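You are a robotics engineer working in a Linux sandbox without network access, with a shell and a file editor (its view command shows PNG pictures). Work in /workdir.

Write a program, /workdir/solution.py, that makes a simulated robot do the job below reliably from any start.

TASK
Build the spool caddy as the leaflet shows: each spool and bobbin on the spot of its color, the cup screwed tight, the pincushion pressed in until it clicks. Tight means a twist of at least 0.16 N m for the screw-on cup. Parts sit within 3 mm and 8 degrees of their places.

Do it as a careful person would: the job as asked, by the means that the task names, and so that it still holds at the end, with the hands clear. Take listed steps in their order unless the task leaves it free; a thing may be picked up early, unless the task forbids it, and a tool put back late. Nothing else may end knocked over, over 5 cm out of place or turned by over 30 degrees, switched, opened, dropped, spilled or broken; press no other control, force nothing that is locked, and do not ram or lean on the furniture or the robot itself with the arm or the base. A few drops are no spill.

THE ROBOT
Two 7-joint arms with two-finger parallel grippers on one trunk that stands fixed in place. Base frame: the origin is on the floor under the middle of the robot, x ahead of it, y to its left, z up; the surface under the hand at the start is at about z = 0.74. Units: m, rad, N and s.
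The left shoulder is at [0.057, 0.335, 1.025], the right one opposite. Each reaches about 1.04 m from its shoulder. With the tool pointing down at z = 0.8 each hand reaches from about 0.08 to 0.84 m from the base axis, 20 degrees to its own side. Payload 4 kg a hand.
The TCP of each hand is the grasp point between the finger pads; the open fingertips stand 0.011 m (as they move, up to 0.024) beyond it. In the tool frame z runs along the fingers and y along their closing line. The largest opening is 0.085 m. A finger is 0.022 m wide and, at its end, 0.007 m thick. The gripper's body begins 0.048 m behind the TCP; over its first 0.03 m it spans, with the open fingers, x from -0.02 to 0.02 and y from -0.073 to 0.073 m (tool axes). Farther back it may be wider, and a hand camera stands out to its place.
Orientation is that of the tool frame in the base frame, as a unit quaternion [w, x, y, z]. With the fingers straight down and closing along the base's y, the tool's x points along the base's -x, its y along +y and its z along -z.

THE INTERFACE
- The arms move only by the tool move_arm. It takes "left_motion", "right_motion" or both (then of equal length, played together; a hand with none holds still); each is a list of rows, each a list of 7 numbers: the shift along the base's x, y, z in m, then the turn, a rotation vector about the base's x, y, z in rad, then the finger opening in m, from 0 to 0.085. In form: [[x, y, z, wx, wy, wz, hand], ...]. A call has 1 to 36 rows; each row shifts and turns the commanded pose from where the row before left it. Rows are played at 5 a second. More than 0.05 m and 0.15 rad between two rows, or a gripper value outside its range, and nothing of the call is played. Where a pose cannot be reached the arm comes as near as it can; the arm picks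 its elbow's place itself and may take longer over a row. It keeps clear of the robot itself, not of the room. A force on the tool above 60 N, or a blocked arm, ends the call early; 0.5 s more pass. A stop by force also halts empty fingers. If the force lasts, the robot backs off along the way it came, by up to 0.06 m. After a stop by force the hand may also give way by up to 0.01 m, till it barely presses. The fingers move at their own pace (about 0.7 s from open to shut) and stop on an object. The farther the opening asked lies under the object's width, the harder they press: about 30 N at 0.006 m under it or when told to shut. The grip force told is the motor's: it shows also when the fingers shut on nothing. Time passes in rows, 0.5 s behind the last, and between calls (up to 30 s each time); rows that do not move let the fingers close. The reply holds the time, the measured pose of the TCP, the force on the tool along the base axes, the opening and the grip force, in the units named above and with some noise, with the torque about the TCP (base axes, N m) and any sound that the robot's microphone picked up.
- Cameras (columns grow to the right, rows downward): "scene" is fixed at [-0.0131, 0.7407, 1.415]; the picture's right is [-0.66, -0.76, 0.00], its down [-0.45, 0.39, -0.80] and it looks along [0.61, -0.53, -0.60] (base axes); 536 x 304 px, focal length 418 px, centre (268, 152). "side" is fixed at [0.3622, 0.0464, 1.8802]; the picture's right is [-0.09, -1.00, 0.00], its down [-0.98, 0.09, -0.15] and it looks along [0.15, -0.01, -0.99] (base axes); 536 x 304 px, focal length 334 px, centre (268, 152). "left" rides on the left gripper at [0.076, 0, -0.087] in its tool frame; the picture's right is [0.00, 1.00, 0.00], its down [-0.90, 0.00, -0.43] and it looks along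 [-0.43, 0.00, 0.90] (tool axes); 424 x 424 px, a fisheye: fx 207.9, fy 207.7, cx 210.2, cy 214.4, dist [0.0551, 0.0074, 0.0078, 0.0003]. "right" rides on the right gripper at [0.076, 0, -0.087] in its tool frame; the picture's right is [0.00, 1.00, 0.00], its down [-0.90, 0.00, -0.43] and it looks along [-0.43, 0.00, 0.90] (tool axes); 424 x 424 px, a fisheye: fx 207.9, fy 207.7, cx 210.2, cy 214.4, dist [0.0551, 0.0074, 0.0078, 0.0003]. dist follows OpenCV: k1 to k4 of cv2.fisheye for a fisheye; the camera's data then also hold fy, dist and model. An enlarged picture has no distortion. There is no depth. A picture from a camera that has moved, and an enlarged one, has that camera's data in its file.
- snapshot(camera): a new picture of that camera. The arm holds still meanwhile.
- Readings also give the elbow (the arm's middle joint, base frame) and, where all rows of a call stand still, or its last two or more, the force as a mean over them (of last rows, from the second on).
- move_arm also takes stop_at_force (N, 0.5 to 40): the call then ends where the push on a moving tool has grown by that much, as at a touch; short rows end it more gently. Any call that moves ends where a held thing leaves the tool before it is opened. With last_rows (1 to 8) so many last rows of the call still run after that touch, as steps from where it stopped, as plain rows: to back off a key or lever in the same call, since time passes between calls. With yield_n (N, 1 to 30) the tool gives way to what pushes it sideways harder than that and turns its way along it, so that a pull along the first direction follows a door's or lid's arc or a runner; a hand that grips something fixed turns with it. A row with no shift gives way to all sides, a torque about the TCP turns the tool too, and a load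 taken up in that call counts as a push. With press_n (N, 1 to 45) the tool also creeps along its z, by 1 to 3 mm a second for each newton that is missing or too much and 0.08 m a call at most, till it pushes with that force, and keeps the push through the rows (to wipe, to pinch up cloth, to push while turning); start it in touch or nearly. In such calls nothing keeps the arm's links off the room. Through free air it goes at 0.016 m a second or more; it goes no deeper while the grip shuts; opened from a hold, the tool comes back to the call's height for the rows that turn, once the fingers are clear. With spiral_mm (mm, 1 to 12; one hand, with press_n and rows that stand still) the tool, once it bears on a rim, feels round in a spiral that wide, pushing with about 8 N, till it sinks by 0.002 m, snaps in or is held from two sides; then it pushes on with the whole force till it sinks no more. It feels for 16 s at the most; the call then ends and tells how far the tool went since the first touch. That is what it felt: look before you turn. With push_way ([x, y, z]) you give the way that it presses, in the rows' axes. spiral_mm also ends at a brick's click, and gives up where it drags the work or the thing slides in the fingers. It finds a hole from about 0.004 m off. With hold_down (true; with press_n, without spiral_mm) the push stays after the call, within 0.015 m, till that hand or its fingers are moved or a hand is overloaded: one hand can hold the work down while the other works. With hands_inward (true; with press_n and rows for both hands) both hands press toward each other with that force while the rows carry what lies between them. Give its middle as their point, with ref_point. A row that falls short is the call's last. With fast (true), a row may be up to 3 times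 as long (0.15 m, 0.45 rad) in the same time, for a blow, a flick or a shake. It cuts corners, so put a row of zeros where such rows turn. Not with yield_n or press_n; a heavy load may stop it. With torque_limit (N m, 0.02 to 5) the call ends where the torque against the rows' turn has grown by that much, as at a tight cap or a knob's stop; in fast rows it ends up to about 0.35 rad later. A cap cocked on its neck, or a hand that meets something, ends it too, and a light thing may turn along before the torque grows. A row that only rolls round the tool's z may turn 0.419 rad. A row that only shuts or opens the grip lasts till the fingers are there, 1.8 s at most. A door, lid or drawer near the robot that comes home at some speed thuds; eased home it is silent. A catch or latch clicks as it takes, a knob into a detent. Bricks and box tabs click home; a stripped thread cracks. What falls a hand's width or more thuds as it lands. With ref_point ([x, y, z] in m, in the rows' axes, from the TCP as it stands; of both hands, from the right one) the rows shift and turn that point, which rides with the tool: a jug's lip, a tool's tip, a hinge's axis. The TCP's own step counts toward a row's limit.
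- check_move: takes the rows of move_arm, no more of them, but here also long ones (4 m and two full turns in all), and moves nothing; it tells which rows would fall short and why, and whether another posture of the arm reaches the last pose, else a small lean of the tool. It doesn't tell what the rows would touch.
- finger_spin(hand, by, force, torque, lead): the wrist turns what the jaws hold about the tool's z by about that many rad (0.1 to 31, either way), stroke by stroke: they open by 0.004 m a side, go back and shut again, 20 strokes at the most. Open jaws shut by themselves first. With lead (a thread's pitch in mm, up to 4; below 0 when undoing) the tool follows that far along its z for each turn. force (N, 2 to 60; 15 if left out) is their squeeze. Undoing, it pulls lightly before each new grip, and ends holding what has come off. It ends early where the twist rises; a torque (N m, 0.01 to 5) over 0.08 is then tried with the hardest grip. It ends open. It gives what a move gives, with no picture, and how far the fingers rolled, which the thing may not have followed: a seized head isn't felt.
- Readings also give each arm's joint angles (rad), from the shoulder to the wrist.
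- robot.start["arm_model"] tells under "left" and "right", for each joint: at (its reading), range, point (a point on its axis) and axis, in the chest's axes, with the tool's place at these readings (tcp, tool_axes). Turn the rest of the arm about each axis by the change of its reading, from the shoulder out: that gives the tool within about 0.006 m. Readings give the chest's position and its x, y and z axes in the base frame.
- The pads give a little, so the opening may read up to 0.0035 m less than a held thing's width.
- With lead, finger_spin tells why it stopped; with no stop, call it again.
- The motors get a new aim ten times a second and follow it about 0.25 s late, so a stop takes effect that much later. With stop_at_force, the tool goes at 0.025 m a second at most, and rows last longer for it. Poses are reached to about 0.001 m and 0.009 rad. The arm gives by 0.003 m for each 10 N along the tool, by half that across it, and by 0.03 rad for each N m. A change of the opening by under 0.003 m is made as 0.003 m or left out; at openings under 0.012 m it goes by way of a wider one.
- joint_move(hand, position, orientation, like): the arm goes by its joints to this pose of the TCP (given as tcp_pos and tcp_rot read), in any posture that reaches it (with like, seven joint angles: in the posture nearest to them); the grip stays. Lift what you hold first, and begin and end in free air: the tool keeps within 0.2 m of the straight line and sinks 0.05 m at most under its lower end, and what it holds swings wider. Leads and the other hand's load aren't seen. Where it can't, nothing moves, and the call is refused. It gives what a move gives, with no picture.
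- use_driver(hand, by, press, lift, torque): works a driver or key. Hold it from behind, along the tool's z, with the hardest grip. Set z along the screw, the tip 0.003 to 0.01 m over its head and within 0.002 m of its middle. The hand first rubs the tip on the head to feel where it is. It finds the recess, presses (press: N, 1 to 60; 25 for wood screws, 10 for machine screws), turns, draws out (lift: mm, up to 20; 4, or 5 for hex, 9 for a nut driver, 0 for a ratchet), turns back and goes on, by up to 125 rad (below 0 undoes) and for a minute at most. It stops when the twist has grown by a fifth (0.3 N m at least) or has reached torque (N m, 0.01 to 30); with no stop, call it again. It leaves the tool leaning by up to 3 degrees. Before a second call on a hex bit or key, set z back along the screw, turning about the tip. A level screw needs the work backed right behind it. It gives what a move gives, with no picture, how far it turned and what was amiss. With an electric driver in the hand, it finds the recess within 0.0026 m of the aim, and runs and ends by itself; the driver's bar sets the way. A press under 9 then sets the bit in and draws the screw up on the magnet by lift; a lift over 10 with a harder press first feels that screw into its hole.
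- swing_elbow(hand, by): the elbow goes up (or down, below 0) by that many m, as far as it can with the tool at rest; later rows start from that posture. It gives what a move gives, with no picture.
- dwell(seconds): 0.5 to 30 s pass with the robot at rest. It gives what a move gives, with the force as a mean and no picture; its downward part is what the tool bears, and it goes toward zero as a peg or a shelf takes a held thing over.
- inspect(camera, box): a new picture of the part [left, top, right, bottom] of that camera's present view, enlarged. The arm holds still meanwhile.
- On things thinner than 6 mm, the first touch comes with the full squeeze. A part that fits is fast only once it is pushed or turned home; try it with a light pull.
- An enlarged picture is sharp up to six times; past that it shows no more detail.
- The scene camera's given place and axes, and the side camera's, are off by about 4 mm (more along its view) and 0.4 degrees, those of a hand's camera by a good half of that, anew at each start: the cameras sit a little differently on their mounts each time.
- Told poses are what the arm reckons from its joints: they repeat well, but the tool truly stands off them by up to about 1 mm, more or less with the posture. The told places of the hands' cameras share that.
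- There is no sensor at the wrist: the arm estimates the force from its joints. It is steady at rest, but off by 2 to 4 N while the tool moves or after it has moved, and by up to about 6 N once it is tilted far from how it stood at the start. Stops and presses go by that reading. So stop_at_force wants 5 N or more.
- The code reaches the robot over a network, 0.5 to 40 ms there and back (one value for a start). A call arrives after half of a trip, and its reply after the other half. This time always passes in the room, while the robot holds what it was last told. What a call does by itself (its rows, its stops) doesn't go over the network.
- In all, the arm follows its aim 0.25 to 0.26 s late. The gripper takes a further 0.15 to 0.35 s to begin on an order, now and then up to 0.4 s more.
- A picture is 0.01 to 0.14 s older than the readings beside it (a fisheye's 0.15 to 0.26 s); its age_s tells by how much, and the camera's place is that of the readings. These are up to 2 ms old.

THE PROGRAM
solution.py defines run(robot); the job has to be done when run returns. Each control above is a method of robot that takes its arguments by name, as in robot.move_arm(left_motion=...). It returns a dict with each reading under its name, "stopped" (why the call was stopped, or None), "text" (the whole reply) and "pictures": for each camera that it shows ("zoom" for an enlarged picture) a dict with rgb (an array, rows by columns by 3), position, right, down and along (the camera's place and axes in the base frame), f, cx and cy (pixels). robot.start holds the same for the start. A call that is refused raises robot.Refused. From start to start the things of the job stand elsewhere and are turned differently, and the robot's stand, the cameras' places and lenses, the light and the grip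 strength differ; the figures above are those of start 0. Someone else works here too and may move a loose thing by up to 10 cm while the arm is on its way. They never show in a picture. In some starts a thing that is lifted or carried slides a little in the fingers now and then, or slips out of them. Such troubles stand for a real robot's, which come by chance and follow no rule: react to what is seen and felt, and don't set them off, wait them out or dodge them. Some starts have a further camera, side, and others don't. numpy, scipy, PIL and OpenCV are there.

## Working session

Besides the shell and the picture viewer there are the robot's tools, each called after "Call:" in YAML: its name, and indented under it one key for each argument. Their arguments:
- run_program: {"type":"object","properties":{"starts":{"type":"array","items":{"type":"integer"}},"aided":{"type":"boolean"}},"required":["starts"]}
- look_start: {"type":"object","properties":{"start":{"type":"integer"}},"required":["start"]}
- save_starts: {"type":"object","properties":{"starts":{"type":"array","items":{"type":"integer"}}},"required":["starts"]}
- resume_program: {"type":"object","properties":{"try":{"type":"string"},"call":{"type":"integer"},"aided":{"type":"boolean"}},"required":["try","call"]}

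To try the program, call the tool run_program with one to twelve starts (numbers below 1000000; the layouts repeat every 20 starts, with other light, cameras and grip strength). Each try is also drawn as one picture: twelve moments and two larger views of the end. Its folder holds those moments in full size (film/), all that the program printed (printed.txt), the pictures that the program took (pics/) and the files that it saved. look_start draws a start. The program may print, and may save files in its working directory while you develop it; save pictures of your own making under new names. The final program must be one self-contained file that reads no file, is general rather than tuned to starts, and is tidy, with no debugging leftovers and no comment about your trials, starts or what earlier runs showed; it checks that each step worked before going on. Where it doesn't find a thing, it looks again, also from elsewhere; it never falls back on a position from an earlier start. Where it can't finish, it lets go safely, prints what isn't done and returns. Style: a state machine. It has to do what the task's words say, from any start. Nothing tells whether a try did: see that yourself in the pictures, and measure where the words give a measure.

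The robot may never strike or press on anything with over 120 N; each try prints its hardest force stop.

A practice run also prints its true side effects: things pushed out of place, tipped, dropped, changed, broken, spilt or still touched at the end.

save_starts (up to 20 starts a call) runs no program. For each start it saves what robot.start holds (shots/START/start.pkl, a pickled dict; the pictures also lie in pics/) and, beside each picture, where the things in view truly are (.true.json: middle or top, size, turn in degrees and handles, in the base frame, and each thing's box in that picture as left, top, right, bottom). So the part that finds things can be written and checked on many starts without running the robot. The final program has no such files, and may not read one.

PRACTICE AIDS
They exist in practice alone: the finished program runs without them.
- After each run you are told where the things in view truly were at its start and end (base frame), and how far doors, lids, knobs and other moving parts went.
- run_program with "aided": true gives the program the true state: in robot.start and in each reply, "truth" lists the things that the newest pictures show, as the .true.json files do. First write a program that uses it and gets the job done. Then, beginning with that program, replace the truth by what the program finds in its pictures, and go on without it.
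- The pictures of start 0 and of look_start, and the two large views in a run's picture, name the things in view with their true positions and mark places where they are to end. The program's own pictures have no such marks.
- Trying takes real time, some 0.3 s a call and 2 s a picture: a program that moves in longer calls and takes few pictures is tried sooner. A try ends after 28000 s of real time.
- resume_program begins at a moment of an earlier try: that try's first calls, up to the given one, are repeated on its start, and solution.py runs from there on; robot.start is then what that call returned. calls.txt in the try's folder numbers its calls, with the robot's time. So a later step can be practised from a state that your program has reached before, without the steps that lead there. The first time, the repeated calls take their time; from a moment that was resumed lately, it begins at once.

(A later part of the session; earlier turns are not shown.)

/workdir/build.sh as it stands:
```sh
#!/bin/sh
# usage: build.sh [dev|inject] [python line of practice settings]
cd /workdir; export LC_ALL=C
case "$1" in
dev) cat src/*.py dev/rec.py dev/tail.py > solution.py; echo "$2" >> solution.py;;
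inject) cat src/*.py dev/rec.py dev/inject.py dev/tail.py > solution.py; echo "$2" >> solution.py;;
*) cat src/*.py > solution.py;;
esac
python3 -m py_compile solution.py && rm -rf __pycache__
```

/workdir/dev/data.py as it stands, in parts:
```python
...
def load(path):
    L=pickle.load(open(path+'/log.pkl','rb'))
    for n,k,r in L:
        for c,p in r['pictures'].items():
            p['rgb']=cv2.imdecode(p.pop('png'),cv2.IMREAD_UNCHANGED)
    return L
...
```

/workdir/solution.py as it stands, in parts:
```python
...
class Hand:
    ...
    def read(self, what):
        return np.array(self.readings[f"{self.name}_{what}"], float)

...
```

```bash
cd /workdir && cp -r src src_026 && ./build.sh inject "ODDS={BOBBIN:.4,CUP:1}; SKIP=(PIN,SPOOL)" && cat dev/tail.py | head -60
```

```text
_run=run
def run(robot):
    rec=Rec(robot); job=Job(rec); MEAS=[]; g=globals(); _print=print; sc=job.scene
    d=lambda t:(t.kind.name,t.colour,t.foot.copy(),t.yaw,t.axis.copy(),t.sunk,t.spooled)
    def logged(name):
        f=g[name]
        def measure(view,thing,*a):
            m=f(view,thing,*a); t=m.thing
            MEAS.append(dict(call=len(rec.log)-1,state=job.state,hand=job.hand.name,mount=job.hand.mount.copy(),guess=d(thing),found=d(t),quality=m.quality,fn=name,args=a))
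            if job.state!='seek' or m.quality>0.5: say(f"    M {thing} q={m.quality:.2f} d={np.round((t.foot-thing.foot)*1000,1).tolist()} at={np.round(t.foot,4).tolist()} ax={np.round(t.axis,3).tolist()} dyaw={wrap(t.yaw-thing.yaw):.3f}")
            return m
        g[name]=measure
    logged('measure_standing'); logged('measure_held')
    _search=g['search']
    def search(thing,*a,**k):
        r=_search(thing,*a,**k)
        if job.state=='seek': say(f"    S {thing} {r[0]:.2f} {np.round(r[1],3).tolist()}")
        return r
    g['search']=search
    g['print']=lambda *a:(_print(*a),say('!!',*a)); MAPS=[]
    def traced(name,f):
        def call():
            job.state=name; h=job.hand
            say(f"== {name} {job.sought if name=='seek' else job.part} {h.name}"+(f" load z={h.holding().foot[2]:.4f} tilt={upright_tilt(h.load):.2f}" if h.load else ''))
            MAPS.append((len(rec.log)-1,name,[None if t.foot is None else d(t)+(t.fitted,t.held,t.lost) for t in sc.things]))
            r=f()
            if name=='calibrate': say('   mounts',[np.round(x.mount*1000,1).tolist() for x in job.hands],sc.base.foot,sc.base.yaw)
            if name=='survey': say('   map',[(str(t),np.round(t.foot[:2],3).tolist()) for t in sc.on_table()])
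            if name=='choose' and r in (State.APPROACH,State.NUDGE): say('   plan',job.part,job.hand.name,np.round(job.plan.pick,3).tolist(),'lean %.2f'%job.part.lean,'endwise'*job.part.endwise,'' if job.plan.push is None else job.plan.push.round(3))
            if name=='seek' and not job.sought.lost: say('   FOUND',job.sought,np.round(job.sought.point(job.sought.kind.middle*UP),3).tolist(),np.round(job.sought.axis,2).tolist(),job.sought.fitted)
            return r
        return call
    for s in State:
        n=s.name.lower()
        if n!='done': setattr(job,n,traced(n,getattr(job,n)))
    _let_go=job.let_go
    def let_go():
        if job.state=='insert': say(f"    R {job.part} dz={np.round((job.hand.holding().foot-sc.seat(job.part).foot)*1000,1).tolist()}")
        _let_go()
    job.let_go=let_go
    if 'inject' in g: inject(job,rec)
    try: job.run()
    except Exception: say(traceback.format_exc()); raise
    finally:
        rec.save(); pickle.dump(MEAS,open('meas.pkl','wb')); pickle.dump(dict(maps=MAPS,tints={h.name:t for h,t in job.tints.items()},mounts={h.name:h.mount for h in job.hands}),open('maps.pkl','wb'))
```

Call:
run_program:
  starts: [109,203,214]
  aided: true

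```text
start 109: the program ran to its end; ended at 1094 s after 538 calls; force stops 0; side effects: none; picture: runs/027_start109/film.png
truly, at the start (base frame, m): caddy base middle [0.644, -0.014, 0.815], turned -93.0 degrees; spool pin middle [0.635, 0.282, 0.778], turned -78.0 degrees; quilting spool middle [0.772, 0.223, 0.762], turned 50.0 degrees; plastic bobbin middle [0.629, -0.173, 0.746], turned -144.0 degrees; spool pin middle [0.642, 0.247, 0.778], turned -78.0 degrees; quilting spool middle [0.492, 0.164, 0.762], turned -139.0 degrees; plastic bobbin middle [0.77, -0.157, 0.746], turned -113.0 degrees; spool pin middle [0.65, 0.212, 0.778], turned -78.0 degrees; quilting spool middle [0.739, 0.462, 0.762], turned -150.0 degrees; plastic bobbin middle [0.737, -0.428, 0.746], turned -80.0 degrees; spool pin middle [0.657, 0.176, 0.778], turned -78.0 degrees; quilting spool middle [0.745, 0.306, 0.762], turned -45.0 degrees; plastic bobbin middle [0.688, -0.219, 0.746], turned 139.0 degrees; spool pin middle [0.665, 0.141, 0.778], turned -78.0 degrees; quilting spool middle [0.656, 0.43, 0.762], turned -163.0 degrees; plastic bobbin middle [0.509, 0.069, 0.746], turned 143.0 degrees
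truly, at the end (base frame, m): caddy base middle [0.644, -0.014, 0.815], turned -94.0 degrees; spool pin middle [0.632, 0.284, 0.778], turned -79.0 degrees; quilting spool middle [0.772, 0.223, 0.762], turned 50.0 degrees; plastic bobbin middle [0.614, -0.032, 0.859], turned -180.0 degrees; spool pin middle [0.639, 0.248, 0.778], turned -79.0 degrees; quilting spool middle [0.492, 0.164, 0.762], turned -139.0 degrees; plastic bobbin middle [0.653, -0.046, 0.859], turned 81.0 degrees; spool pin middle [0.646, 0.213, 0.778], turned -79.0 degrees; quilting spool middle [0.739, 0.462, 0.762], turned -150.0 degrees; plastic bobbin middle [0.679, -0.014, 0.859], turned -104.0 degrees; spool pin middle [0.652, 0.177, 0.778], turned -80.0 degrees; quilting spool middle [0.745, 0.306, 0.762], turned -45.0 degrees; plastic bobbin middle [0.656, 0.02, 0.859], turned 163.0 degrees; spool pin middle [0.659, 0.142, 0.778], turned -79.0 degrees; quilting spool middle [0.656, 0.43, 0.762], turned -163.0 degrees; plastic bobbin middle [0.616, 0.008, 0.859], turned 113.0 degrees
grip (red bobbin): the right arm stopped: let go for practice
aim (yellow bobbin): the right arm stopped: let go for practice
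grip (blue bobbin): the right arm stopped: let go for practice
grip (purple bobbin): the fingers did not close on the purple bobbin
aim (purple bobbin): the left arm stopped: let go for practice
aim (cup): the right arm stopped: let go for practice
The caddy is built.

start 203: the program ran to its end; ended at 750 s after 364 calls; force stops 0; side effects: none; picture: runs/027_start203/film.png
truly, at the start (base frame, m): caddy base middle [0.619, 0.026, 0.815], turned -100.0 degrees; spool pin middle [0.562, 0.36, 0.778], turned -83.0 degrees; quilting spool middle [0.556, 0.417, 0.762], turned -41.0 degrees; plastic bobbin middle [0.36, -0.036, 0.746], turned 89.0 degrees; spool pin middle [0.566, 0.324, 0.778], turned -83.0 degrees; quilting spool middle [0.676, 0.358, 0.762], turned 172.0 degrees; plastic bobbin middle [0.586, -0.108, 0.746], turned -102.0 degrees; spool pin middle [0.57, 0.288, 0.778], turned -83.0 degrees; quilting spool middle [0.393, 0.061, 0.762], turned -117.0 degrees; plastic bobbin middle [0.668, -0.397, 0.746], turned 135.0 degrees; spool pin middle [0.574, 0.253, 0.778], turned -83.0 degrees; quilting spool middle [0.741, 0.349, 0.762], turned -138.0 degrees; plastic bobbin middle [0.737, -0.327, 0.746], turned -46.0 degrees; spool pin middle [0.578, 0.217, 0.778], turned -83.0 degrees; quilting spool middle [0.389, 0.303, 0.762], turned -95.0 degrees; plastic bobbin middle [0.474, -0.216, 0.746], turned -142.0 degrees
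truly, at the end (base frame, m): caddy base middle [0.62, 0.026, 0.815], turned -102.0 degrees; spool pin middle [0.562, 0.36, 0.778], turned -83.0 degrees; quilting spool middle [0.556, 0.417, 0.762], turned -41.0 degrees; plastic bobbin middle [0.588, 0.013, 0.859], turned 156.0 degrees; spool pin middle [0.566, 0.324, 0.778], turned -83.0 degrees; quilting spool middle [0.676, 0.358, 0.762], turned 172.0 degrees; plastic bobbin middle [0.623, -0.009, 0.859], turned -130.0 degrees; spool pin middle [0.57, 0.288, 0.778], turned -83.0 degrees; quilting spool middle [0.393, 0.061, 0.762], turned -117.0 degrees; plastic bobbin middle [0.654, 0.018, 0.859], turned 87.0 degrees; spool pin middle [0.574, 0.253, 0.778], turned -83.0 degrees; quilting spool middle [0.741, 0.349, 0.762], turned -138.0 degrees; plastic bobbin middle [0.639, 0.055, 0.859], turned 161.0 degrees; spool pin middle [0.578, 0.217, 0.778], turned -83.0 degrees; quilting spool middle [0.389, 0.303, 0.762], turned -95.0 degrees; plastic bobbin middle [0.598, 0.052, 0.859], turned -138.0 degrees
aim (green bobbin): the right arm stopped: let go for practice
grip (blue bobbin): the right arm stopped: let go for practice
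aim (cup): the right arm stopped: let go for practice
The caddy is built.

start 214: the program ran to its end; ended at 1093 s after 569 calls; force stops 0; side effects: none; picture: runs/027_start214/film.png
truly, at the start (base frame, m): caddy base middle [0.655, -0.03, 0.815], turned -90.0 degrees; spool pin middle [0.605, 0.282, 0.778], turned -90.0 degrees; quilting spool middle [0.741, 0.346, 0.762], turned -83.0 degrees; plastic bobbin middle [0.511, -0.027, 0.746], turned -111.0 degrees; spool pin middle [0.605, 0.246, 0.778], turned -90.0 degrees; quilting spool middle [0.635, 0.512, 0.762], turned 117.0 degrees; plastic bobbin middle [0.711, 0.091, 0.746], turned -123.0 degrees; spool pin middle [0.605, 0.21, 0.778], turned -90.0 degrees; quilting spool middle [0.725, 0.229, 0.762], turned -152.0 degrees; plastic bobbin middle [0.637, -0.446, 0.746], turned -158.0 degrees; spool pin middle [0.605, 0.174, 0.778], turned -90.0 degrees; quilting spool middle [0.734, 0.139, 0.762], turned -88.0 degrees; plastic bobbin middle [0.817, -0.257, 0.746], turned 39.0 degrees; spool pin middle [0.605, 0.138, 0.778], turned -90.0 degrees; quilting spool middle [0.482, 0.143, 0.762], turned 116.0 degrees; plastic bobbin middle [0.721, -0.343, 0.746], turned 144.0 degrees
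truly, at the end (base frame, m): caddy base middle [0.652, -0.03, 0.815], turned -101.0 degrees; spool pin middle [0.605, 0.282, 0.778], turned -90.0 degrees; quilting spool middle [0.741, 0.346, 0.762], turned -83.0 degrees; plastic bobbin middle [0.622, -0.045, 0.859], turned -121.0 degrees; spool pin middle [0.605, 0.246, 0.778], turned -90.0 degrees; quilting spool middle [0.635, 0.512, 0.762], turned 117.0 degrees; plastic bobbin middle [0.658, -0.064, 0.859], turned -123.0 degrees; spool pin middle [0.605, 0.21, 0.778], turned -90.0 degrees; quilting spool middle [0.725, 0.229, 0.762], turned -152.0 degrees; plastic bobbin middle [0.688, -0.036, 0.859], turned -75.0 degrees; spool pin middle [0.605, 0.174, 0.778], turned -90.0 degrees; quilting spool middle [0.42, -0.175, 0.762], turned -64.0 degrees; plastic bobbin middle [0.669, 0.002, 0.859], turned 62.0 degrees; spool pin middle [0.605, 0.138, 0.778], turned -90.0 degrees; quilting spool middle [0.482, 0.143, 0.762], turned 116.0 degrees; plastic bobbin middle [0.629, -0.005, 0.859], turned 99.0 degrees
The blue spool is no longer where it was.
GAVE UP blue spool [ 0.42  -0.175  0.762] [0.01 0.   1.  ] lost 10
aim (green bobbin): the right arm stopped: let go for practice
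aim (cup): the right arm stopped: let go for practice
The caddy is built.
```

```bash
cd /workdir && for r in 027_start109 027_start203 027_start214; do echo "#### $r"; grep -E "^(==|!!|   INJ|   FOUND)" runs/$r/log.txt | awk '/INJECTED cup/{f=1} f' | cut -c1-70 | awk '{printf "%s | ", $0} END{print ""}' | sed 's/== //g; s/ right//g; s/ left//g' | cut -c1-1500; done
```

```text
#### 027_start109
   INJECTED cup aim | !! aim (cup): the arm stopped: let go for practice | recover cup load z=0.9422 tilt=-0.20 | choose cup | seek cup |    FOUND cup [0.547, -0.221, 0.747] [-0.02, 0.0, -1.0] False | choose cup | check deck | choose deck | check red bobbin | choose red bobbin | check yellow bobbin | choose yellow bobbin | check green bobbin | choose green bobbin | check blue bobbin | choose blue bobbin | check purple bobbin | choose purple bobbin | approach cup | grip cup | aim cup load z=0.8382 tilt=2.55 | set_down cup load z=0.8382 tilt=2.55 | choose cup | seek cup |    FOUND cup [0.439, 0.029, 0.761] [0.0, 0.0, 1.0] False | choose cup | approach cup | grip cup | aim cup load z=0.8100 tilt=0.13 | insert cup load z=0.9467 tilt=0.12 | check cup | screw cup | choose cup | approach pincushion | grip pincushion | aim pincushion load z=0.8103 tilt=0.25 | insert pincushion load z=0.9663 tilt=0.25 | aim pincushion load z=0.9740 tilt=0.25 | insert pincushion load z=0.9668 tilt=0.24 | check pincushion | press pincushion | choose pincushion | finish pincushion | !! The caddy is built. | 
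#### 027_start203
   INJECTED cup aim | !! aim (cup): the arm stopped: let go for practice | recover cup load z=0.8747 tilt=0.12 | choose cup | seek cup |    FOUND cup [0.538, -0.181, 0.762] [0.0, 0.0, 1.0] False | choose cup | check deck | choose deck | check red bobbin | choose red bobbin | check yellow bobbin | choose yellow bobbin | check green bobbin | choose green bobbin | check blue bobbin | choose blue bobbin | check purple bobbin | choose purple bobbin | approach cup | grip cup | aim cup load z=0.8111 tilt=0.12 | insert cup load z=0.9463 tilt=0.12 | check cup | screw cup | choose cup | approach pincushion | grip pincushion | aim pincushion load z=0.8099 tilt=0.12 | insert pincushion load z=0.9670 tilt=0.13 | check pincushion | press pincushion | choose pincushion | finish pincushion | !! The caddy is built. | 
#### 027_start214
   INJECTED cup aim | !! aim (cup): the arm stopped: let go for practice | recover cup load z=0.8651 tilt=0.12 | choose cup | seek cup |    FOUND cup [0.571, -0.263, 0.761] [0.0, 0.0, 1.0] False | choose cup | check deck | choose deck | check red bobbin | choose red bobbin | check yellow bobbin | choose yellow bobbin | check green bobbin | choose green bobbin | check blue bobbin | choose blue bobbin | check purple bobbin | choose purple bobbin | approach cup | grip cup | aim cup load z=0.8092 tilt=0.12 | insert cup load z=0.9475 tilt=0.12 | check cup | screw cup | choose cup | approach pincushion | grip pincushion | aim pincushion load z=0.8101 tilt=0.25 | insert pincushion load z=0.9669 tilt=0.25 | check pincushion | press pincushion | choose pincushion | finish pincushion | !! The caddy is built. | 
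```

View /workdir/runs/027_start109/film.png

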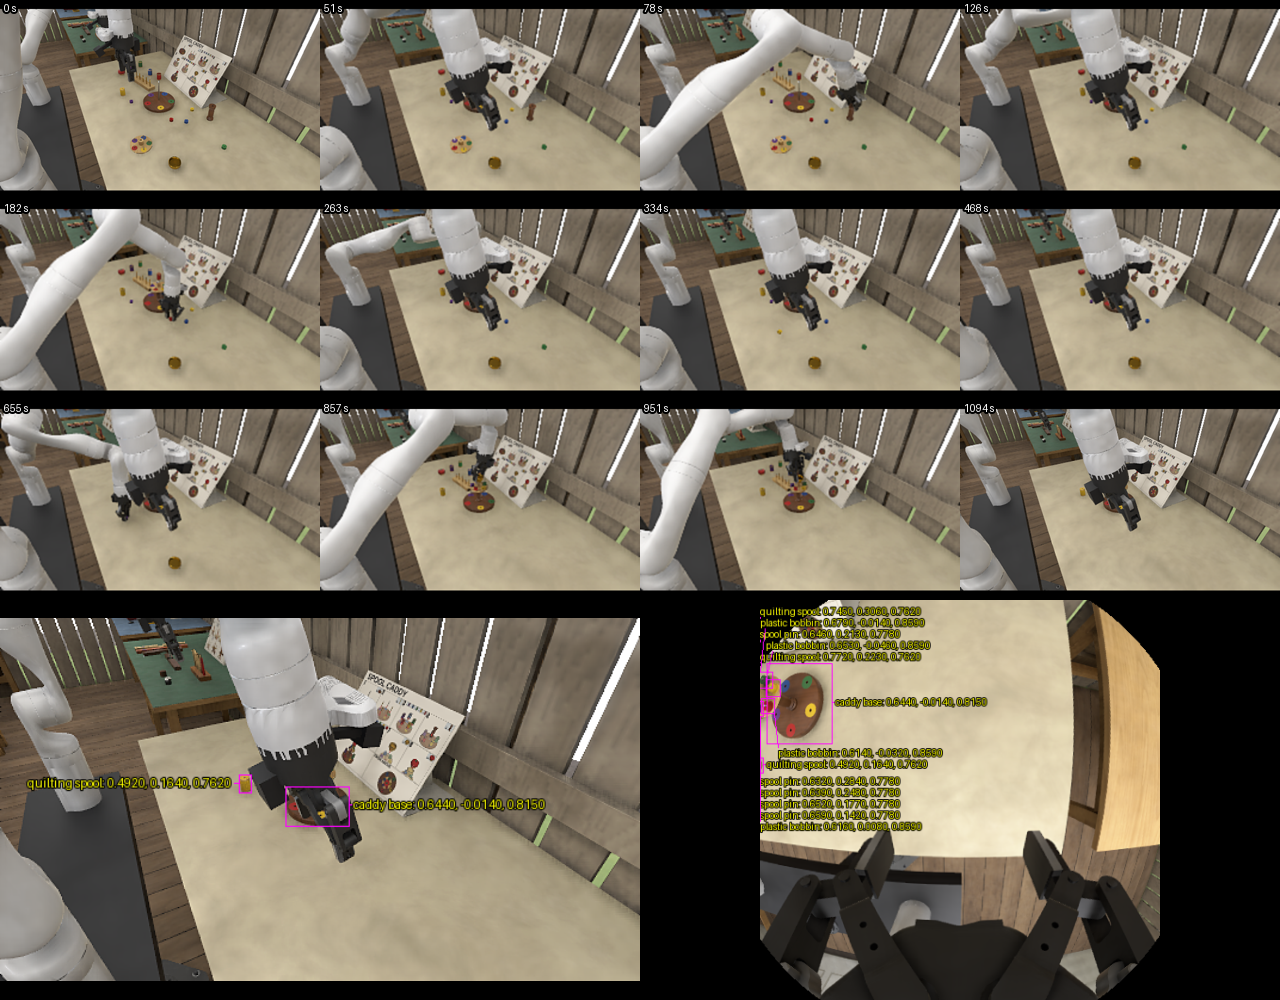

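```bash
cd /workdir && grep -nE "^(==|!!|   INJ|   FOUND|   plan)" runs/027_start109/log.txt | sed -n '1,400p' | grep -n -A22 "purple bobbin" | cut -c1-130 | head -60; cat dev/data.py | head -40; cat dev/tr.py
```

```text
115:466:   plan purple bobbin left [0.511, 0.073, 0.768, -2.47, 0.12] lean 0.00  
116:467:== approach purple bobbin left
117:472:== grip purple bobbin left
118:476:!! grip (purple bobbin): the fingers did not close on the purple bobbin
119:477:== recover purple bobbin left
120:481:== choose purple bobbin left
121:482:== seek purple bobbin left
122:494:   FOUND purple bobbin [0.572, 0.094, 0.746] [0.0, 0.0, 1.0] False
123:495:== choose purple bobbin left
124:496:   plan purple bobbin left [0.572, 0.094, 0.767, -0.281, 0.0] lean 0.00  
125:497:== approach purple bobbin left
126:502:== grip purple bobbin left
127:507:== aim purple bobbin left load z=0.8104 tilt=0.00
128:510:   INJECTED purple bobbin aim
129:511:!! aim (purple bobbin): the left arm stopped: let go for practice
130:512:== recover purple bobbin left load z=0.9115 tilt=0.00
131:516:== choose purple bobbin left
132:517:== seek purple bobbin left
133:529:   FOUND purple bobbin [0.433, -0.051, 0.746] [0.0, 0.0, 1.0] False
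134:530:== choose purple bobbin left
135-532:== check deck right
136-537:== turn_deck deck right
137-548:== check deck right
138-553:== choose deck right
139-554:== check red bobbin right
140-558:== choose red bobbin right
141-560:== check yellow bobbin left
142-564:== choose yellow bobbin left
143-565:== check green bobbin left
144-569:== choose green bobbin left
145-571:== check blue bobbin right
146-575:== choose blue bobbin right
147:577:   plan purple bobbin left [0.433, -0.051, 0.767, -0.796, 0.0] lean 0.00  
148:578:== approach purple bobbin left
149:583:== grip purple bobbin left
150:588:== aim purple bobbin left load z=0.8106 tilt=-0.01
151:595:== insert purple bobbin left load z=0.9223 tilt=-0.00
152:602:== check purple bobbin left
153:606:== choose purple bobbin left
154-608:   plan cup right [0.507, -0.401, 0.776, -0.158, -0.2] lean 0.00  
155-609:== approach cup right
156-614:== grip cup right
157-619:== aim cup right load z=0.8105 tilt=-0.20
158-622:   INJECTED cup aim
159-623:!! aim (cup): the right arm stopped: let go for practice
160-624:== recover cup right load z=0.9422 tilt=-0.20
161-628:== choose cup right
162-629:== seek cup right
163-644:   FOUND cup [0.547, -0.221, 0.747] [-0.02, 0.0, -1.0] False
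164-645:== choose cup right
165-646:== check deck right
166-651:== choose deck right
167-652:== check red bobbin right
168-656:== choose red bobbin right
169-657:== check yellow bobbin right
170-661:== choose yellow bobbin right
171-662:== check green bobbin right
172-666:== choose green bobbin right
173-667:== check blue bobbin right
174-671:== choose blue bobbin right
import pickle,glob,cv2,numpy as np,sys,types
def load(path):
    L=pickle.load(open(path+'/log.pkl','rb'))
    for n,k,r in L:
        for c,p in r['pictures'].items():
            p['rgb']=cv2.imdecode(p.pop('png'),cv2.IMREAD_UNCHANGED)
    return L
def survey_dir(i): return f'/workdir/runs/{"011" if i<10 else "012"}_start{i}'
def truth(L):
    T={}
    for n,k,r in L:
        for t in r.get('truth') or []: T[(t['name'],tuple(t['centre']))]=t
    return list(T.values())
def module(*parts):
    m=types.ModuleType('S'); sys.modules['S']=m
    for f in sorted(glob.glob('/workdir/src/*.py')):
        if not parts or f.split('/')[-1][0] in parts: exec(compile(open(f).read(),f,'exec'),m.__dict__)
    return m
def sheet(ims,out,cols,scale=1):
    h=max(i.shape[0] for i in ims); w=max(i.shape[1] for i in ims); rows=-(-len(ims)//cols)
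    W=np.zeros((rows*h,cols*w,3),'u1')
    for k,i in enumerate(ims): W[k//cols*h:k//cols*h+i.shape[0],k%cols*w:k%cols*w+i.shape[1]]=i
    if scale!=1: W=cv2.resize(W,None,fx=scale,fy=scale,interpolation=cv2.INTER_AREA)
    cv2.imwrite(out,W[...,::-1])
# truth history: tr.py run name [from to]
import sys,pickle,numpy as np
L=pickle.load(open('/workdir/runs/'+sys.argv[1]+'/log.pkl','rb')); seen=set(); a,b=map(int,(sys.argv[3:5] or (0,99999)))
for i,(n,k,r) in enumerate(L):
    for t in r.get('truth') or []:
        key=(t['name'],tuple(np.round(np.array(t['centre'])*500)),t.get('tilt'))
        if key not in seen and sys.argv[2] in t['name'] and a<=i<=b: print(i,t['name'],t['centre'],'tilt',t.get('tilt'),'yaw',t.get('yaw'))
        seen.add(key)
```

```bash
cd /workdir && python3 dev/tr.py 027_start109 rack; sed -n 505,552p runs/027_start109/log.txt | cut -c1-170
```

```text
  #300 move_arm l n=1  t=568.2 p[0.5719, 0.0947, 0.7663] F[0.6, -0.5, -0.5] Tz-0.07 op0.0204 g30.5 q[0.92, 1.1, 1.0, 1.43, -0.97, 1.14, 0.51]  
  #301 move_arm l n=6  t=569.9 p[0.5715, 0.095, 0.8368] F[0.5, -0.2, -0.5] Tz-0.25 op0.0204 g31.2 q[0.95, 1.0, 1.07, 1.39, -0.89, 1.26, 0.47]  
== aim purple bobbin left load z=0.8104 tilt=0.00
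  #302 move_arm l n=7  t=572.0 p[0.5813, 0.0774, 0.9379] F[0.5, -1.0, -1.9] Tz-0.3 op0.0292 g0.0 q[0.93, 0.9, 1.1, 1.18, -0.78, 1.47, 0.42]  thud
  #303 move_arm l n=1  t=573.4 p[0.5813, 0.0774, 0.9379] F[0.6, -0.9, -1.9] Tz-0.29 op0.0 g24.3 q[0.93, 0.9, 1.1, 1.18, -0.78, 1.47, 0.42]  
   INJECTED purple bobbin aim
!! aim (purple bobbin): the left arm stopped: let go for practice
== recover purple bobbin left load z=0.9115 tilt=0.00
  #304 move_arm l n=2  t=574.3 p[0.5813, 0.0774, 0.9379] F[0.7, -1.1, -1.8] Tz-0.3 op0.0 g24.1 q[0.93, 0.9, 1.1, 1.18, -0.78, 1.47, 0.42]  
  #305 move_arm l n=1  t=575.6 p[0.5813, 0.0774, 0.9379] F[0.7, -1.0, -1.8] Tz-0.29 op0.0309 g0.0 q[0.93, 0.9, 1.1, 1.18, -0.78, 1.47, 0.42]  
  #306 move_arm l n=6  t=577.3 p[0.5807, 0.0771, 1.0084] F[-0.4, -1.2, -0.5] Tz-0.1 op0.0309 g0.0 q[0.9, 0.85, 1.13, 1.02, -0.75, 1.64, 0.36]  
== choose purple bobbin left
== seek purple bobbin left
  #307 move_arm l n=14  t=581.6 p[0.5866, 0.0968, 0.9632] F[0.7, -1.5, -1.1] Tz-0.18 op0.0853 g0.1 q[0.8, 0.79, 0.84, 1.13, -0.56, 1.44, 1.74]  
  #308 snapshot {'camera': 'left'}
  #309 move_arm l n=12  t=584.6 p[0.5646, 0.0885, 0.9634] F[0.6, 0.1, -0.1] Tz-0.13 op0.0853 g0.0 q[0.94, 0.84, 1.1, 1.21, -0.72, 1.5, 0.64]  
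  #310 snapshot {'camera': 'left'}
  #311 move_arm l n=14  t=588.0 p[0.5687, 0.0617, 0.9637] F[1.0, -0.8, -0.7] Tz-0.27 op0.0853 g0.0 q[1.01, 0.98, 1.37, 1.14, -0.96, 1.65, -0.8]  
  #312 snapshot {'camera': 'left'}
    S purple bobbin 0.88 [0.436, -0.049, 1.571, 2.486]
  #313 move_arm l n=22  t=593.2 p[0.4243, -0.0333, 0.8261] F[0.2, -1.8, -0.9] Tz-0.07 op0.0853 g0.2 q[1.32, 0.9, 0.96, 1.59, -0.8, 1.1, 0.79]  
  #314 inspect {'camera': 'left', 'box': [172, 155, 242, 225]}
    M purple bobbin q=0.79 d=[-3.0, -2.0, -0.1] at=[0.4335, -0.0514, 0.7399] ax=[0.0, 0.0, 1.0] dyaw=0.000
    M purple bobbin q=0.77 d=[-0.0, 0.0, -0.2] at=[0.4334, -0.0514, 0.7397] ax=[0.0, 0.0, 1.0] dyaw=0.000
   FOUND purple bobbin [0.433, -0.051, 0.746] [0.0, 0.0, 1.0] False
== choose purple bobbin left
  #315 move_arm l n=18  t=599.0 p[0.4201, 0.4505, 1.0802] F[0.0, -2.0, -2.2] Tz-0.11 op0.0853 g0.1 q[1.2, 0.17, 1.85, 1.8, -0.34, 1.2, 0.73]  
== check deck right
  #316 move_arm r n=15  t=602.7 p[0.5723, -0.1131, 0.9633] F[-0.7, 0.0, 0.3] Tz-0.11 op0.0853 g0.1 q[0.31, 0.52, -0.01, 1.47, -0.17, 0.96, 0.71]  
  #317 inspect {'camera': 'right', 'box': [153, 47, 269, 163]}
    M deck q=0.79 d=[0.1, 0.2, 0.1] at=[0.6442, -0.0141, 0.8471] ax=[0.0, 0.0, 1.0] dyaw=-0.020
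  #318 snapshot {'camera': 'right'}
== turn_deck deck right
  #319 move_arm r n=6  t=604.9 p[0.5483, -0.0656, 0.9638] F[-0.3, -0.5, 0.7] Tz-0.08 op0.032 g0.1 q[0.6, 0.4, 0.15, 1.71, -0.13, 0.64, 0.12]  
  #320 inspect {'camera': 'right', 'box': [157, 83, 267, 193]}
    M deck q=0.78 d=[0.1, 0.3, 0.1] at=[0.6442, -0.0141, 0.8471] ax=[0.0, 0.0, 1.0] dyaw=0.002
  #321 move_arm r n=5  t=606.5 p[0.6414, -0.0161, 0.9635] F[0.0, -0.6, 0.7] Tz-0.1 op0.032 g0.1 q[0.57, 0.63, 0.15, 1.32, -0.14, 0.8, 0.11]  
  #322 move_arm r n=3 {'stop_at_force': 8} t=610.1 p[0.6415, -0.0161, 0.8937] F[-1.1, -1.4, 2.3] Tz-0.03 op0.032 g0.2 q[0.56, 0.71, 0.12, 1.42, -0.15, 0.62, 0.13]  
  #323 move_arm r n=3  t=611.2 p[0.6412, -0.0158, 0.894] F[-0.6, -0.7, 2.7] Tz-0.14 op0.032 g0.0 q[0.58, 0.71, 0.14, 1.42, -0.15, 0.62, 0.09]  
  #324 move_arm r n=1  t=612.5 p[0.6412, -0.0158, 0.8941] F[-0.7, -0.7, 2.7] Tz-0.15 op0.0218 g31.0 q[0.58, 0.71, 0.14, 1.42, -0.15, 0.62, 0.09]  
  #325 move_arm r n=3  t=613.6 p[0.6409, -0.016, 0.8941] F[-0.5, -1.2, 2.0] Tz-0.05 op0.0218 g31.0 q[0.55, 0.7, 0.11, 1.42, -0.15, 0.62, 0.15]  
  #326 move_arm r n=1  t=614.6 p[0.6409, -0.0159, 0.8941] F[-0.5, -1.3, 2.0] Tz-0.06 op0.0326 g0.1 q[0.55, 0.7, 0.11, 1.42, -0.15, 0.62, 0.15]  
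  #327 move_arm r n=6  t=616.3 p[0.6414, -0.0157, 0.9638] F[-0.8, -0.4, -0.1] Tz-0.13 op0.0326 g0.0 q[0.57, 0.63, 0.16, 1.32, -0.16, 0.8, 0.15]  
== check deck right
  #328 move_arm r n=5  t=617.9 p[0.5503, -0.0689, 0.9639] F[-0.4, 0.1, -0.1] Tz-0.15 op0.0326 g0.0 q[0.58, 0.4, 0.14, 1.71, -0.14, 0.64, 0.16]  
  #329 inspect {'camera': 'right', 'box': [155, 83, 265, 193]}
    M deck q=0.79 d=[0.0, -0.4, 0.1] at=[0.6442, -0.0145, 0.8473] ax=[0.0, 0.0, 1.0] dyaw=-0.002
  #330 snapshot {'camera': 'right'}
```

```bash
cd /workdir && python3 dev/tr.py 027_start109 pin | head -30; grep -n "^== grip\|^== choose" runs/027_start109/log.txt | head -0; grep -E "^   map" runs/027_start109/log.txt | cut -c1-900
```

```text
0 spool pin [0.635, 0.282, 0.778] tilt 0 yaw -78.0
0 spool pin [0.642, 0.247, 0.778] tilt 0 yaw -78.0
0 spool pin [0.65, 0.212, 0.778] tilt 0 yaw -78.0
0 spool pin [0.657, 0.176, 0.778] tilt 0 yaw -78.0
0 spool pin [0.665, 0.141, 0.778] tilt 0 yaw -78.0
138 spool pin [0.633, 0.284, 0.778] tilt 0 yaw -79.0
138 spool pin [0.639, 0.248, 0.778] tilt 0 yaw -79.0
138 spool pin [0.646, 0.213, 0.778] tilt 0 yaw -79.0
138 spool pin [0.653, 0.178, 0.778] tilt 0 yaw -79.0
138 spool pin [0.66, 0.142, 0.778] tilt 0 yaw -79.0
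153 spool pin [0.653, 0.179, 0.778] tilt 4 yaw -80.0
155 spool pin [0.653, 0.177, 0.778] tilt 0 yaw -80.0
172 caddy pincushion [0.573, 0.417, 0.759] tilt 0 yaw 124.0
172 pin block [0.646, 0.213, 0.751] tilt 0 yaw -79.0
   map [('leaflet', [0.824, 0.039]), ('base', [0.646, -0.011]), ('rack', [0.652, 0.215]), ('red spool', [0.773, 0.228]), ('yellow spool', [0.494, 0.168]), ('green spool', [0.738, 0.467]), ('blue spool', [0.748, 0.308]), ('purple spool', [0.654, 0.434]), ('column', [0.813, -0.254]), ('deck', [0.435, -0.239]), ('red bobbin', [0.632, -0.172]), ('yellow bobbin', [0.773, -0.156]), ('green bobbin', [0.739, -0.429]), ('blue bobbin', [0.691, -0.217]), ('purple bobbin', [0.51, 0.072]), ('cup', [0.506, -0.401]), ('pincushion', [0.573, 0.417])]
```

```bash
cd /workdir && awk '/#10[0-9] /{f=1} /#139 /{exit} f' runs/027_start109/log.txt | cut -c1-135 | grep -v "snapshot\|inspect" | tail -48; python3 dev/tr.py 027_start109 "pin block"; python3 - <<'E'
import pickle
L=pickle.load(open('/workdir/runs/027_start109/log.pkl','rb'))
for i,(n,k,r) in enumerate(L[:140]):
    ts=[t for t in r.get('truth') or [] if t['name']=='spool pin']
    if ts and i>40: print(i,ts[-1]['centre'],end='; ')
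E
```

```text
== choose red bobbin right
   plan yellow bobbin right [0.771, -0.156, 0.769, 0.09, 0.25] lean 0.00  
== approach yellow bobbin right
  #108 move_arm r n=13  t=201.1 p[0.7703, -0.1562, 0.8381] F[-0.5, -0.1, 1.0] Tz-0.04 op0.0303 g0.0 q[0.26, 1.02, 0.02, 0.89, 0.03, 0.9
    M yellow bobbin q=0.86 d=[-2.7, 0.4, 0.0] at=[0.7701, -0.1554, 0.74] ax=[0.0, 0.0, 1.0] dyaw=0.000
== grip yellow bobbin right
  #111 move_arm r n=3  t=202.5 p[0.7683, -0.1559, 0.8386] F[0.3, -0.2, 1.0] Tz-0.12 op0.0303 g0.2 q[0.26, 1.02, 0.02, 0.9, 0.03, 0.97, 
  #112 move_arm r n=3 {'stop_at_force': 8} t=206.0 p[0.7679, -0.1552, 0.7684] F[0.2, 0.2, 1.3] Tz-0.02 op0.0303 g0.1 q[0.26, 1.1, 0.02,
  #113 move_arm r n=1  t=207.3 p[0.768, -0.1552, 0.7685] F[0.3, 0.1, 1.5] Tz-0.01 op0.0204 g31.0 q[0.26, 1.1, 0.02, 0.96, 0.03, 0.84, -
  #114 move_arm r n=6  t=209.1 p[0.7676, -0.1552, 0.8389] F[0.0, -1.1, 1.1] Tz-0.02 op0.0204 g30.8 q[0.26, 1.02, 0.02, 0.91, 0.03, 0.97
== aim yellow bobbin right load z=0.8104 tilt=0.25
  #115 move_arm r n=20  t=213.8 p[0.581, 0.0701, 0.9512] F[0.0, 0.1, 0.7] Tz0.04 op0.0292 g0.0 q[0.86, 1.0, 0.35, 0.58, -0.04, 1.61, -1
  #116 move_arm r n=1  t=215.1 p[0.581, 0.0701, 0.9512] F[0.1, 0.1, 0.7] Tz0.03 op0.0 g24.6 q[0.86, 1.0, 0.35, 0.58, -0.04, 1.61, -1.69
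   INJECTED yellow bobbin aim
!! aim (yellow bobbin): the right arm stopped: let go for practice
== recover yellow bobbin right load z=0.9227 tilt=0.25
  #117 move_arm r n=2  t=216.1 p[0.581, 0.0702, 0.9512] F[0.1, 0.0, 0.9] Tz0.03 op0.0 g24.1 q[0.86, 1.0, 0.35, 0.58, -0.04, 1.61, -1.69
  #118 move_arm r n=1  t=217.4 p[0.581, 0.0701, 0.9512] F[0.0, 0.1, 0.8] Tz0.04 op0.0309 g0.1 q[0.86, 1.0, 0.35, 0.58, -0.04, 1.61, -1.
  #119 move_arm r n=6  t=219.3 p[0.5698, 0.0594, 1.0215] F[0.1, 0.0, 1.2] Tz-0.09 op0.0309 g0.0 q[0.84, 0.95, 0.35, 0.46, -0.04, 1.78, 
== choose yellow bobbin right
== seek yellow bobbin right
  #120 move_arm r n=8  t=221.6 p[0.5341, 0.109, 0.9522] F[-0.3, 0.1, 2.1] Tz0.0 op0.0853 g0.0 q[0.93, 0.9, 0.27, 0.77, -0.01, 1.47, -1.
  #122 move_arm r n=16  t=225.3 p[0.5684, 0.0533, 0.9743] F[0.3, -0.7, 0.6] Tz-0.1 op0.0853 g0.0 q[0.6, 0.88, -0.12, 0.73, 0.09, 1.53, 
  #124 move_arm r n=14  t=228.8 p[0.6086, 0.0111, 0.9522] F[-1.0, -0.3, 1.2] Tz-0.06 op0.0853 g0.1 q[0.31, 0.93, -0.44, 0.77, 0.15, 1.4
    S yellow bobbin 0.89 [0.681, 0.151, 1.571, 2.957]
  #126 move_arm r n=25  t=234.6 p[0.4202, -0.4502, 1.0797] F[-0.5, 0.7, 1.5] Tz-0.16 op0.0853 g0.2 q[-0.38, 0.0, 0.02, 1.78, -0.11, 1.1
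  #127 move_arm l n=17  t=238.6 p[0.6625, 0.1589, 0.8461] F[-0.7, -0.6, -0.6] Tz-0.31 op0.0853 g0.1 q[0.65, 1.06, 0.96, 1.07, -0.82, 1.
    M yellow bobbin q=0.92 d=[-1.2, 1.1, 0.3] at=[0.6856, 0.151, 0.7705] ax=[-0.945, 0.326, 0.0] dyaw=-0.148
    M yellow bobbin q=0.57 d=[-10.5, -0.5, 0.0] at=[0.6717, 0.1563, 0.7702] ax=[-0.286, -0.958, 0.0] dyaw=-0.106
    M yellow bobbin q=0.85 d=[-1.6, 0.7, 0.3] at=[0.6746, 0.1549, 0.7705] ax=[0.944, -0.33, -0.0] dyaw=0.241
    M yellow bobbin q=0.93 d=[0.1, -0.0, 0.2] at=[0.6857, 0.151, 0.7707] ax=[-0.945, 0.327, 0.0] dyaw=-0.001
   FOUND yellow bobbin [0.68, 0.153, 0.771] [-0.95, 0.33, 0.0] False
== choose yellow bobbin left
  #129 move_arm l n=17  t=244.4 p[0.4203, 0.4502, 1.0806] F[-0.4, -1.2, -2.7] Tz0.02 op0.0853 g0.1 q[1.22, 0.18, 1.87, 1.81, -0.34, 1.2
== check deck right
  #130 move_arm r n=16  t=248.2 p[0.643, -0.0137, 0.9617] F[-0.5, 0.4, -0.2] Tz-0.07 op0.0853 g0.1 q[0.39, 0.86, -0.25, 0.84, 0.18, 1.3
    M deck q=0.86 d=[0.3, -0.9, -0.6] at=[0.6444, -0.0145, 0.8464] ax=[0.0, 0.0, 1.0] dyaw=0.006
== choose deck right
== check red bobbin right
  #133 move_arm r n=4  t=250.3 p[0.6144, -0.0322, 0.9504] F[0.7, -1.0, 0.5] Tz-0.1 op0.0853 g0.1 q[0.42, 0.86, -0.21, 0.85, 0.16, 1.44,
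    M red bobbin q=0.86 d=[1.0, 0.1, -0.2] at=[0.6155, -0.0318, 0.8528] ax=[0.0, 0.0, 1.0] dyaw=0.000
== choose red bobbin right
  #135 move_arm r n=15  t=255.7 p[0.42, -0.4501, 1.0805] F[0.2, -0.9, 0.7] Tz-0.03 op0.0853 g0.0 q[-0.35, 0.0, 0.06, 1.78, -0.11, 1.14,
   plan yellow bobbin left [0.708, 0.15, 0.787, 1.238, -0.25] lean 1.57  [-0.023  0.008  0.   ]
== nudge yellow bobbin left
  #136 move_arm l n=18  t=259.9 p[0.7072, 0.1497, 0.8561] F[1.5, -1.8, -0.3] Tz-0.26 op0.0 g17.4 q[0.44, 1.22, 1.1, 0.72, -1.21, 1.68, 
  #137 move_arm l n=3 {'stop_at_force': 8} t=263.4 p[0.7076, 0.15, 0.787] F[-0.6, 0.3, -0.5] Tz-0.07 op0.0 g17.4 q[0.46, 1.3, 1.09, 0.7
  #138 move_arm l n=2 {'stop_at_force': 8} t=265.1 p[0.6851, 0.1571, 0.7875] F[0.8, -0.9, 0.6] Tz-0.23 op0.0 g17.3 q[0.51, 1.26, 1.09, 
172 pin block [0.646, 0.213, 0.751] tilt 0 yaw -79.0
41 [0.665, 0.141, 0.778]; 42 [0.665, 0.141, 0.778]; 43 [0.665, 0.141, 0.778]; 44 [0.665, 0.141, 0.778]; 45 [0.665, 0.141, 0.778]; 46 [0.665, 0.141, 0.778]; 47 [0.665, 0.141, 0.778]; 48 [0.665, 0.141, 0.778]; 49 [0.665, 0.141, 0.778]; 50 [0.665, 0.141, 0.778]; 51 [0.665, 0.141, 0.778]; 52 [0.665, 0.141, 0.778]; 53 [0.665, 0.141, 0.778]; 54 [0.665, 0.141, 0.778]; 55 [0.665, 0.141, 0.778]; 56 [0.665, 0.141, 0.778]; 57 [0.665, 0.141, 0.778]; 58 [0.665, 0.141, 0.778]; 59 [0.665, 0.141, 0.778]; 60 [0.665, 0.141, 0.778]; 61 [0.665, 0.141, 0.778]; 62 [0.665, 0.141, 0.778]; 63 [0.665, 0.141, 0.778]; 64 [0.665, 0.141, 0.778]; 65 [0.665, 0.141, 0.778]; 66 [0.665, 0.141, 0.778]; 67 [0.665, 0.141, 0.778]; 68 [0.665, 0.141, 0.778]; 69 [0.665, 0.141, 0.778]; 70 [0.665, 0.141, 0.778]; 71 [0.665, 0.141, 0.778]; 72 [0.665, 0.141, 0.778]; 73 [0.665, 0.141, 0.778]; 74 [0.665, 0.141, 0.778]; 75 [0.665, 0.141, 0.778]; 76 [0.665, 0.141, 0.778]; 77 [0.665, 0.141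, 0.778]; 78 [0.665, 0.141, 0.778]; 79 [0.665, 0.141, 0.778]; 80 [0.665, 0.141, 0.778]; 81 [0.665, 0.141, 0.778]; 82 [0.665, 0.141, 0.778]; 83 [0.665, 0.141, 0.778]; 84 [0.665, 0.141, 0.778]; 85 [0.665, 0.141, 0.778]; 86 [0.665, 0.141, 0.778]; 87 [0.665, 0.141, 0.778]; 88 [0.665, 0.141, 0.778]; 89 [0.665, 0.141, 0.778]; 90 [0.665, 0.141, 0.778]; 91 [0.665, 0.141, 0.778]; 92 [0.665, 0.141, 0.778]; 93 [0.665, 0.141, 0.778]; 94 [0.665, 0.141, 0.778]; 95 [0.665, 0.141, 0.778]; 96 [0.665, 0.141, 0.778]; 97 [0.665, 0.141, 0.778]; 98 [0.665, 0.141, 0.778]; 99 [0.665, 0.141, 0.778]; 100 [0.665, 0.141, 0.778]; 101 [0.665, 0.141, 0.778]; 102 [0.665, 0.141, 0.778]; 103 [0.665, 0.141, 0.778]; 104 [0.665, 0.141, 0.778]; 105 [0.665, 0.141, 0.778]; 106 [0.665, 0.141, 0.778]; 107 [0.665, 0.141, 0.778]; 108 [0.665, 0.141, 0.778]; 109 [0.665, 0.141, 0.778]; 110 [0.665, 0.141, 0.778]; 111 [0.665, 0.141, 0.778]; 112 [0.665, 0.141, 0.778]; 113 [0.665, 0.141, 0.778]; 114 [0.665, 0.141, 0.778]; 115 [0.665, 0.141, 0.778]; 116 [0.665, 0.141, 0.778]; 117 [0.665, 0.141, 0.778]; 118 [0.665, 0.141, 0.778]; 119 [0.665, 0.141, 0.778]; 120 [0.665, 0.141, 0.778]; 121 [0.665, 0.141, 0.778]; 122 [0.665, 0.141, 0.778]; 123 [0.665, 0.141, 0.778]; 124 [0.665, 0.141, 0.778]; 125 [0.665, 0.141, 0.778]; 126 [0.665, 0.141, 0.778]; 127 [0.665, 0.141, 0.778]; 128 [0.665, 0.141, 0.778]; 129 [0.665, 0.141, 0.778]; 130 [0.665, 0.141, 0.778]; 131 [0.665, 0.141, 0.778]; 132 [0.665, 0.141, 0.778]; 133 [0.665, 0.141, 0.778]; 134 [0.665, 0.141, 0.778]; 135 [0.665, 0.141, 0.778]; 136 [0.665, 0.141, 0.778]; 137 [0.665, 0.141, 0.778]; 138 [0.66, 0.142, 0.778]; 139 [0.66, 0.142, 0.778]; 
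```

```bash
cd /workdir && ./build.sh && python3 - <<'E'
import re,ast,collections
s=open('solution.py').read()
t=ast.parse(s)
names=collections.Counter(re.findall(r'[A-Za-z_][A-Za-z_0-9]*',s))
defs=set()
for n in ast.walk(t):
    if isinstance(n,(ast.FunctionDef,ast.ClassDef)): defs.add(n.name)
    if isinstance(n,ast.Name) and isinstance(n.ctx,ast.Store): defs.add(n.id)
    if isinstance(n,ast.Attribute) and isinstance(n.ctx,ast.Store): defs.add(n.attr)
    if isinstance(n,(ast.Import,ast.ImportFrom)): defs|={(a.asname or a.name) for a in n.names}
    if isinstance(n,ast.arg): defs.add(n.arg)
print('once:',[d for d in defs if names[d]<2])
print('long:',[(i+1,len(l)) for i,l in enumerate(s.split('\n')) if len(l)>120])
E
python3 -m pyflakes solution.py 2>&1 | head; ls runs | tr '\n' ' ' | cut -c1-2500; echo; for r in runs/*/; do if [ -f $r/log.txt ] && ! grep -q INJECTED $r/log.txt; then grep -H "left the fingers\|no longer\|did not close\|leaves\|left the tool" $r/printed.txt 2>/dev/null; fi; done | cut -c1-130 | sed 's/runs\///; s/\/\/printed.txt//' | tail -50
```

```text
once: ['__str__', 'seek', 'choose', 'approach', 'calibrate', 'screw', 'nudge', 'recover', 'set_down', 'on_level', 'finish', 'check', 'press', 'survey']
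long: [(480, 121), (1360, 121), (1631, 122)]
python3.13: No module named pyflakes
002_start0 003_start0 004_start0 005_start0 006_start0 007_start0 008_start0 009_start0 010_start0 010_start1 011_start0 011_start1 011_start2 011_start3 011_start4 011_start5 011_start6 011_start7 011_start8 011_start9 012_start10 012_start11 012_start12 012_start13 012_start14 012_start15 012_start16 012_start17 012_start18 012_start19 013_start0 014_start0 015_start0 015_start1 015_start2 016_start0 016_start1 016_start10 016_start11 016_start12 016_start3 016_start4 016_start5 016_start6 016_start7 016_start8 016_start9 017_start13 017_start14 017_start15 017_start16 018_start14 018_start17 018_start18 018_start19 019_start16 019_start19 020_start10 020_start3 021_start101 021_start102 021_start105 021_start108 022_start104 022_start107 022_start110 022_start113 023_start107 024_start107 025_start101 025_start107 025_start110 025_start113 026_start106 026_start109 026_start111 026_start113 027_start109 027_start203 027_start214 

015_start0:approach (red spool): the red spool is no longer where it was
015_start0:set_down (pincushion): the left arm was stopped: stopped in row 13 (left hand): the held thing left t
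015_start1:insert (pin): the left arm was stopped: stopped in row 8 (left hand): the held thing left the tool; t
015_start1:grip (pin): the left arm was stopped: stopped in row 6 (left hand): the held thing left the tool; the
016_start0:aim (pin): the left arm was stopped: stopped in row 13 (left hand): the held thing left the tool; the
016_start0:survey (pin): the left arm was stopped: stopped in row 4 (left hand): the held thing left the tool; t
016_start0:aim (red bobbin): the right arm was stopped: stopped in row 9 (right hand): the held thing left the t
016_start1:aim (pincushion): the base is no longer where it was
016_start1:aim (pincushion): the base is no longer where it was
016_start1:aim (pincushion): the base is no longer where it was
016_start1:aim (pincushion): the base is no longer where it was
016_start10:set_down (pincushion): the left arm was stopped: stopped in row 13 (left hand): the held thing left 
016_start3:aim (pin): the yellow bobbin is no longer where it was
016_start4:survey (pincushion): the left arm was stopped: stopped in row 11 (left hand): the held thing left the
016_start7:grip (deck): the right arm was stopped: stopped in row 6 (right hand): the held thing left the tool; 
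016_start7:aim (purple bobbin): the left arm was stopped: stopped in row 11 (left hand): the held thing left the
016_start7:grip (cup): the fingers did not close on the cup
016_start8:survey (pin): the left arm was stopped: stopped in row 15 (left hand): the held thing left the tool; 
016_start9:grip (red spool): the fingers did not close on the spool
016_start9:grip (deck): the left arm was stopped: stopped in row 6 (left hand): the held thing left the tool; th
020_start10:insert (pin): it has left the fingers
020_start10:aim (green spool): the left arm stopped in row 10 (left hand): the held thing left the tool
020_start10:grip (blue spool): the fingers did not close on the spool
```

```bash
cd /workdir && grep -n "on_level" -r src dev | cut -c1-100; grep -n "\.rays(\|\.rays\b" src/* | cut -c1-120; sed -n '480p;1360p;1631p' solution.py; cat dev/ed.py; cat dev/rec.py
```

```text
src/b_view.py:40:    def on_level(self, pixels, height):
src/b_view.py:42:        rays = self.rays(pixels)
    yaws = np.arange(-0.4, 0.41, 0.08) if kind is LEAFLET else np.arange(30 if kind in (BASE, DECK) else 15) * np.pi / 15
        homes = [replace(seat, foot=seat.foot + thing.kind.proud * MM * UP, yaw=thing.yaw) for seat in self.seats(thing)]
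        return likeness(thing, pictures, thing.as_guess(), lambda _: np.array([thing.bottom + thing.sunk])) > FAINTLY_LIKE
def sub(path,a,b):
    path='/workdir/src/'+path; s=open(path).read(); assert s.count(a)==1,(path,s.count(a),a); open(path,'w').write(s.replace(a,b,1))
def between(path,a,b,new):
    path='/workdir/src/'+path; s=open(path).read(); i=s.index(a); j=s.index(b,i) if b else len(s); open(path,'w').write(s[:i]+new+s[j:])
import pickle, time, traceback
LOG = open('log.txt', 'w')
def say(*a): LOG.write(" ".join(map(str,a))+"\n"); LOG.flush()
class Rec:
    def __init__(s, r):
        s._r = r; s.start = r.start; s.Refused = r.Refused; s.log = [('start', {}, r.start)]
    def __getattr__(s, name):
        f = getattr(s._r, name)
        def call(**k):
            r = f(**k); s.log.append((name, k, r))
            if 'left_tcp_pos' in r:
                h = k.get('hand') or ('left' if 'left_motion' in k else 'right')
                ex = {a: b for a, b in k.items() if 'motion' not in a and a != 'hand'}
                say(f"  #{len(s.log)-1} {name} {h[0]} n={len(k.get(h+'_motion',[]))} {ex or ''} t={r['time']} p{r[h+'_tcp_pos']} F{r[h+'_contact_force']} Tz{r[h+'_wrist_torque'][2]} op{r[h+'_opening']} g{r[h+'_grip_force']} q{np.round(r[h+'_joint angles'],2).tolist()} {r['stopped'] or ''} {r.get('heard') or ''}")
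            else: say(f"  #{len(s.log)-1} {name} {k}")
            return r
        return call
    def save(s):
        out=[]
        for n,k,r in s.log:
            r=dict(r); pics={}
            for c,p in r.get('pictures',{}).items():
                p=dict(p); p['png']=cv2.imencode('.png',p.pop('rgb'))[1]; pics[c]=p
            r['pictures']=pics; out.append((n,k,r))
        pickle.dump(out, open('log.pkl', 'wb'))
```

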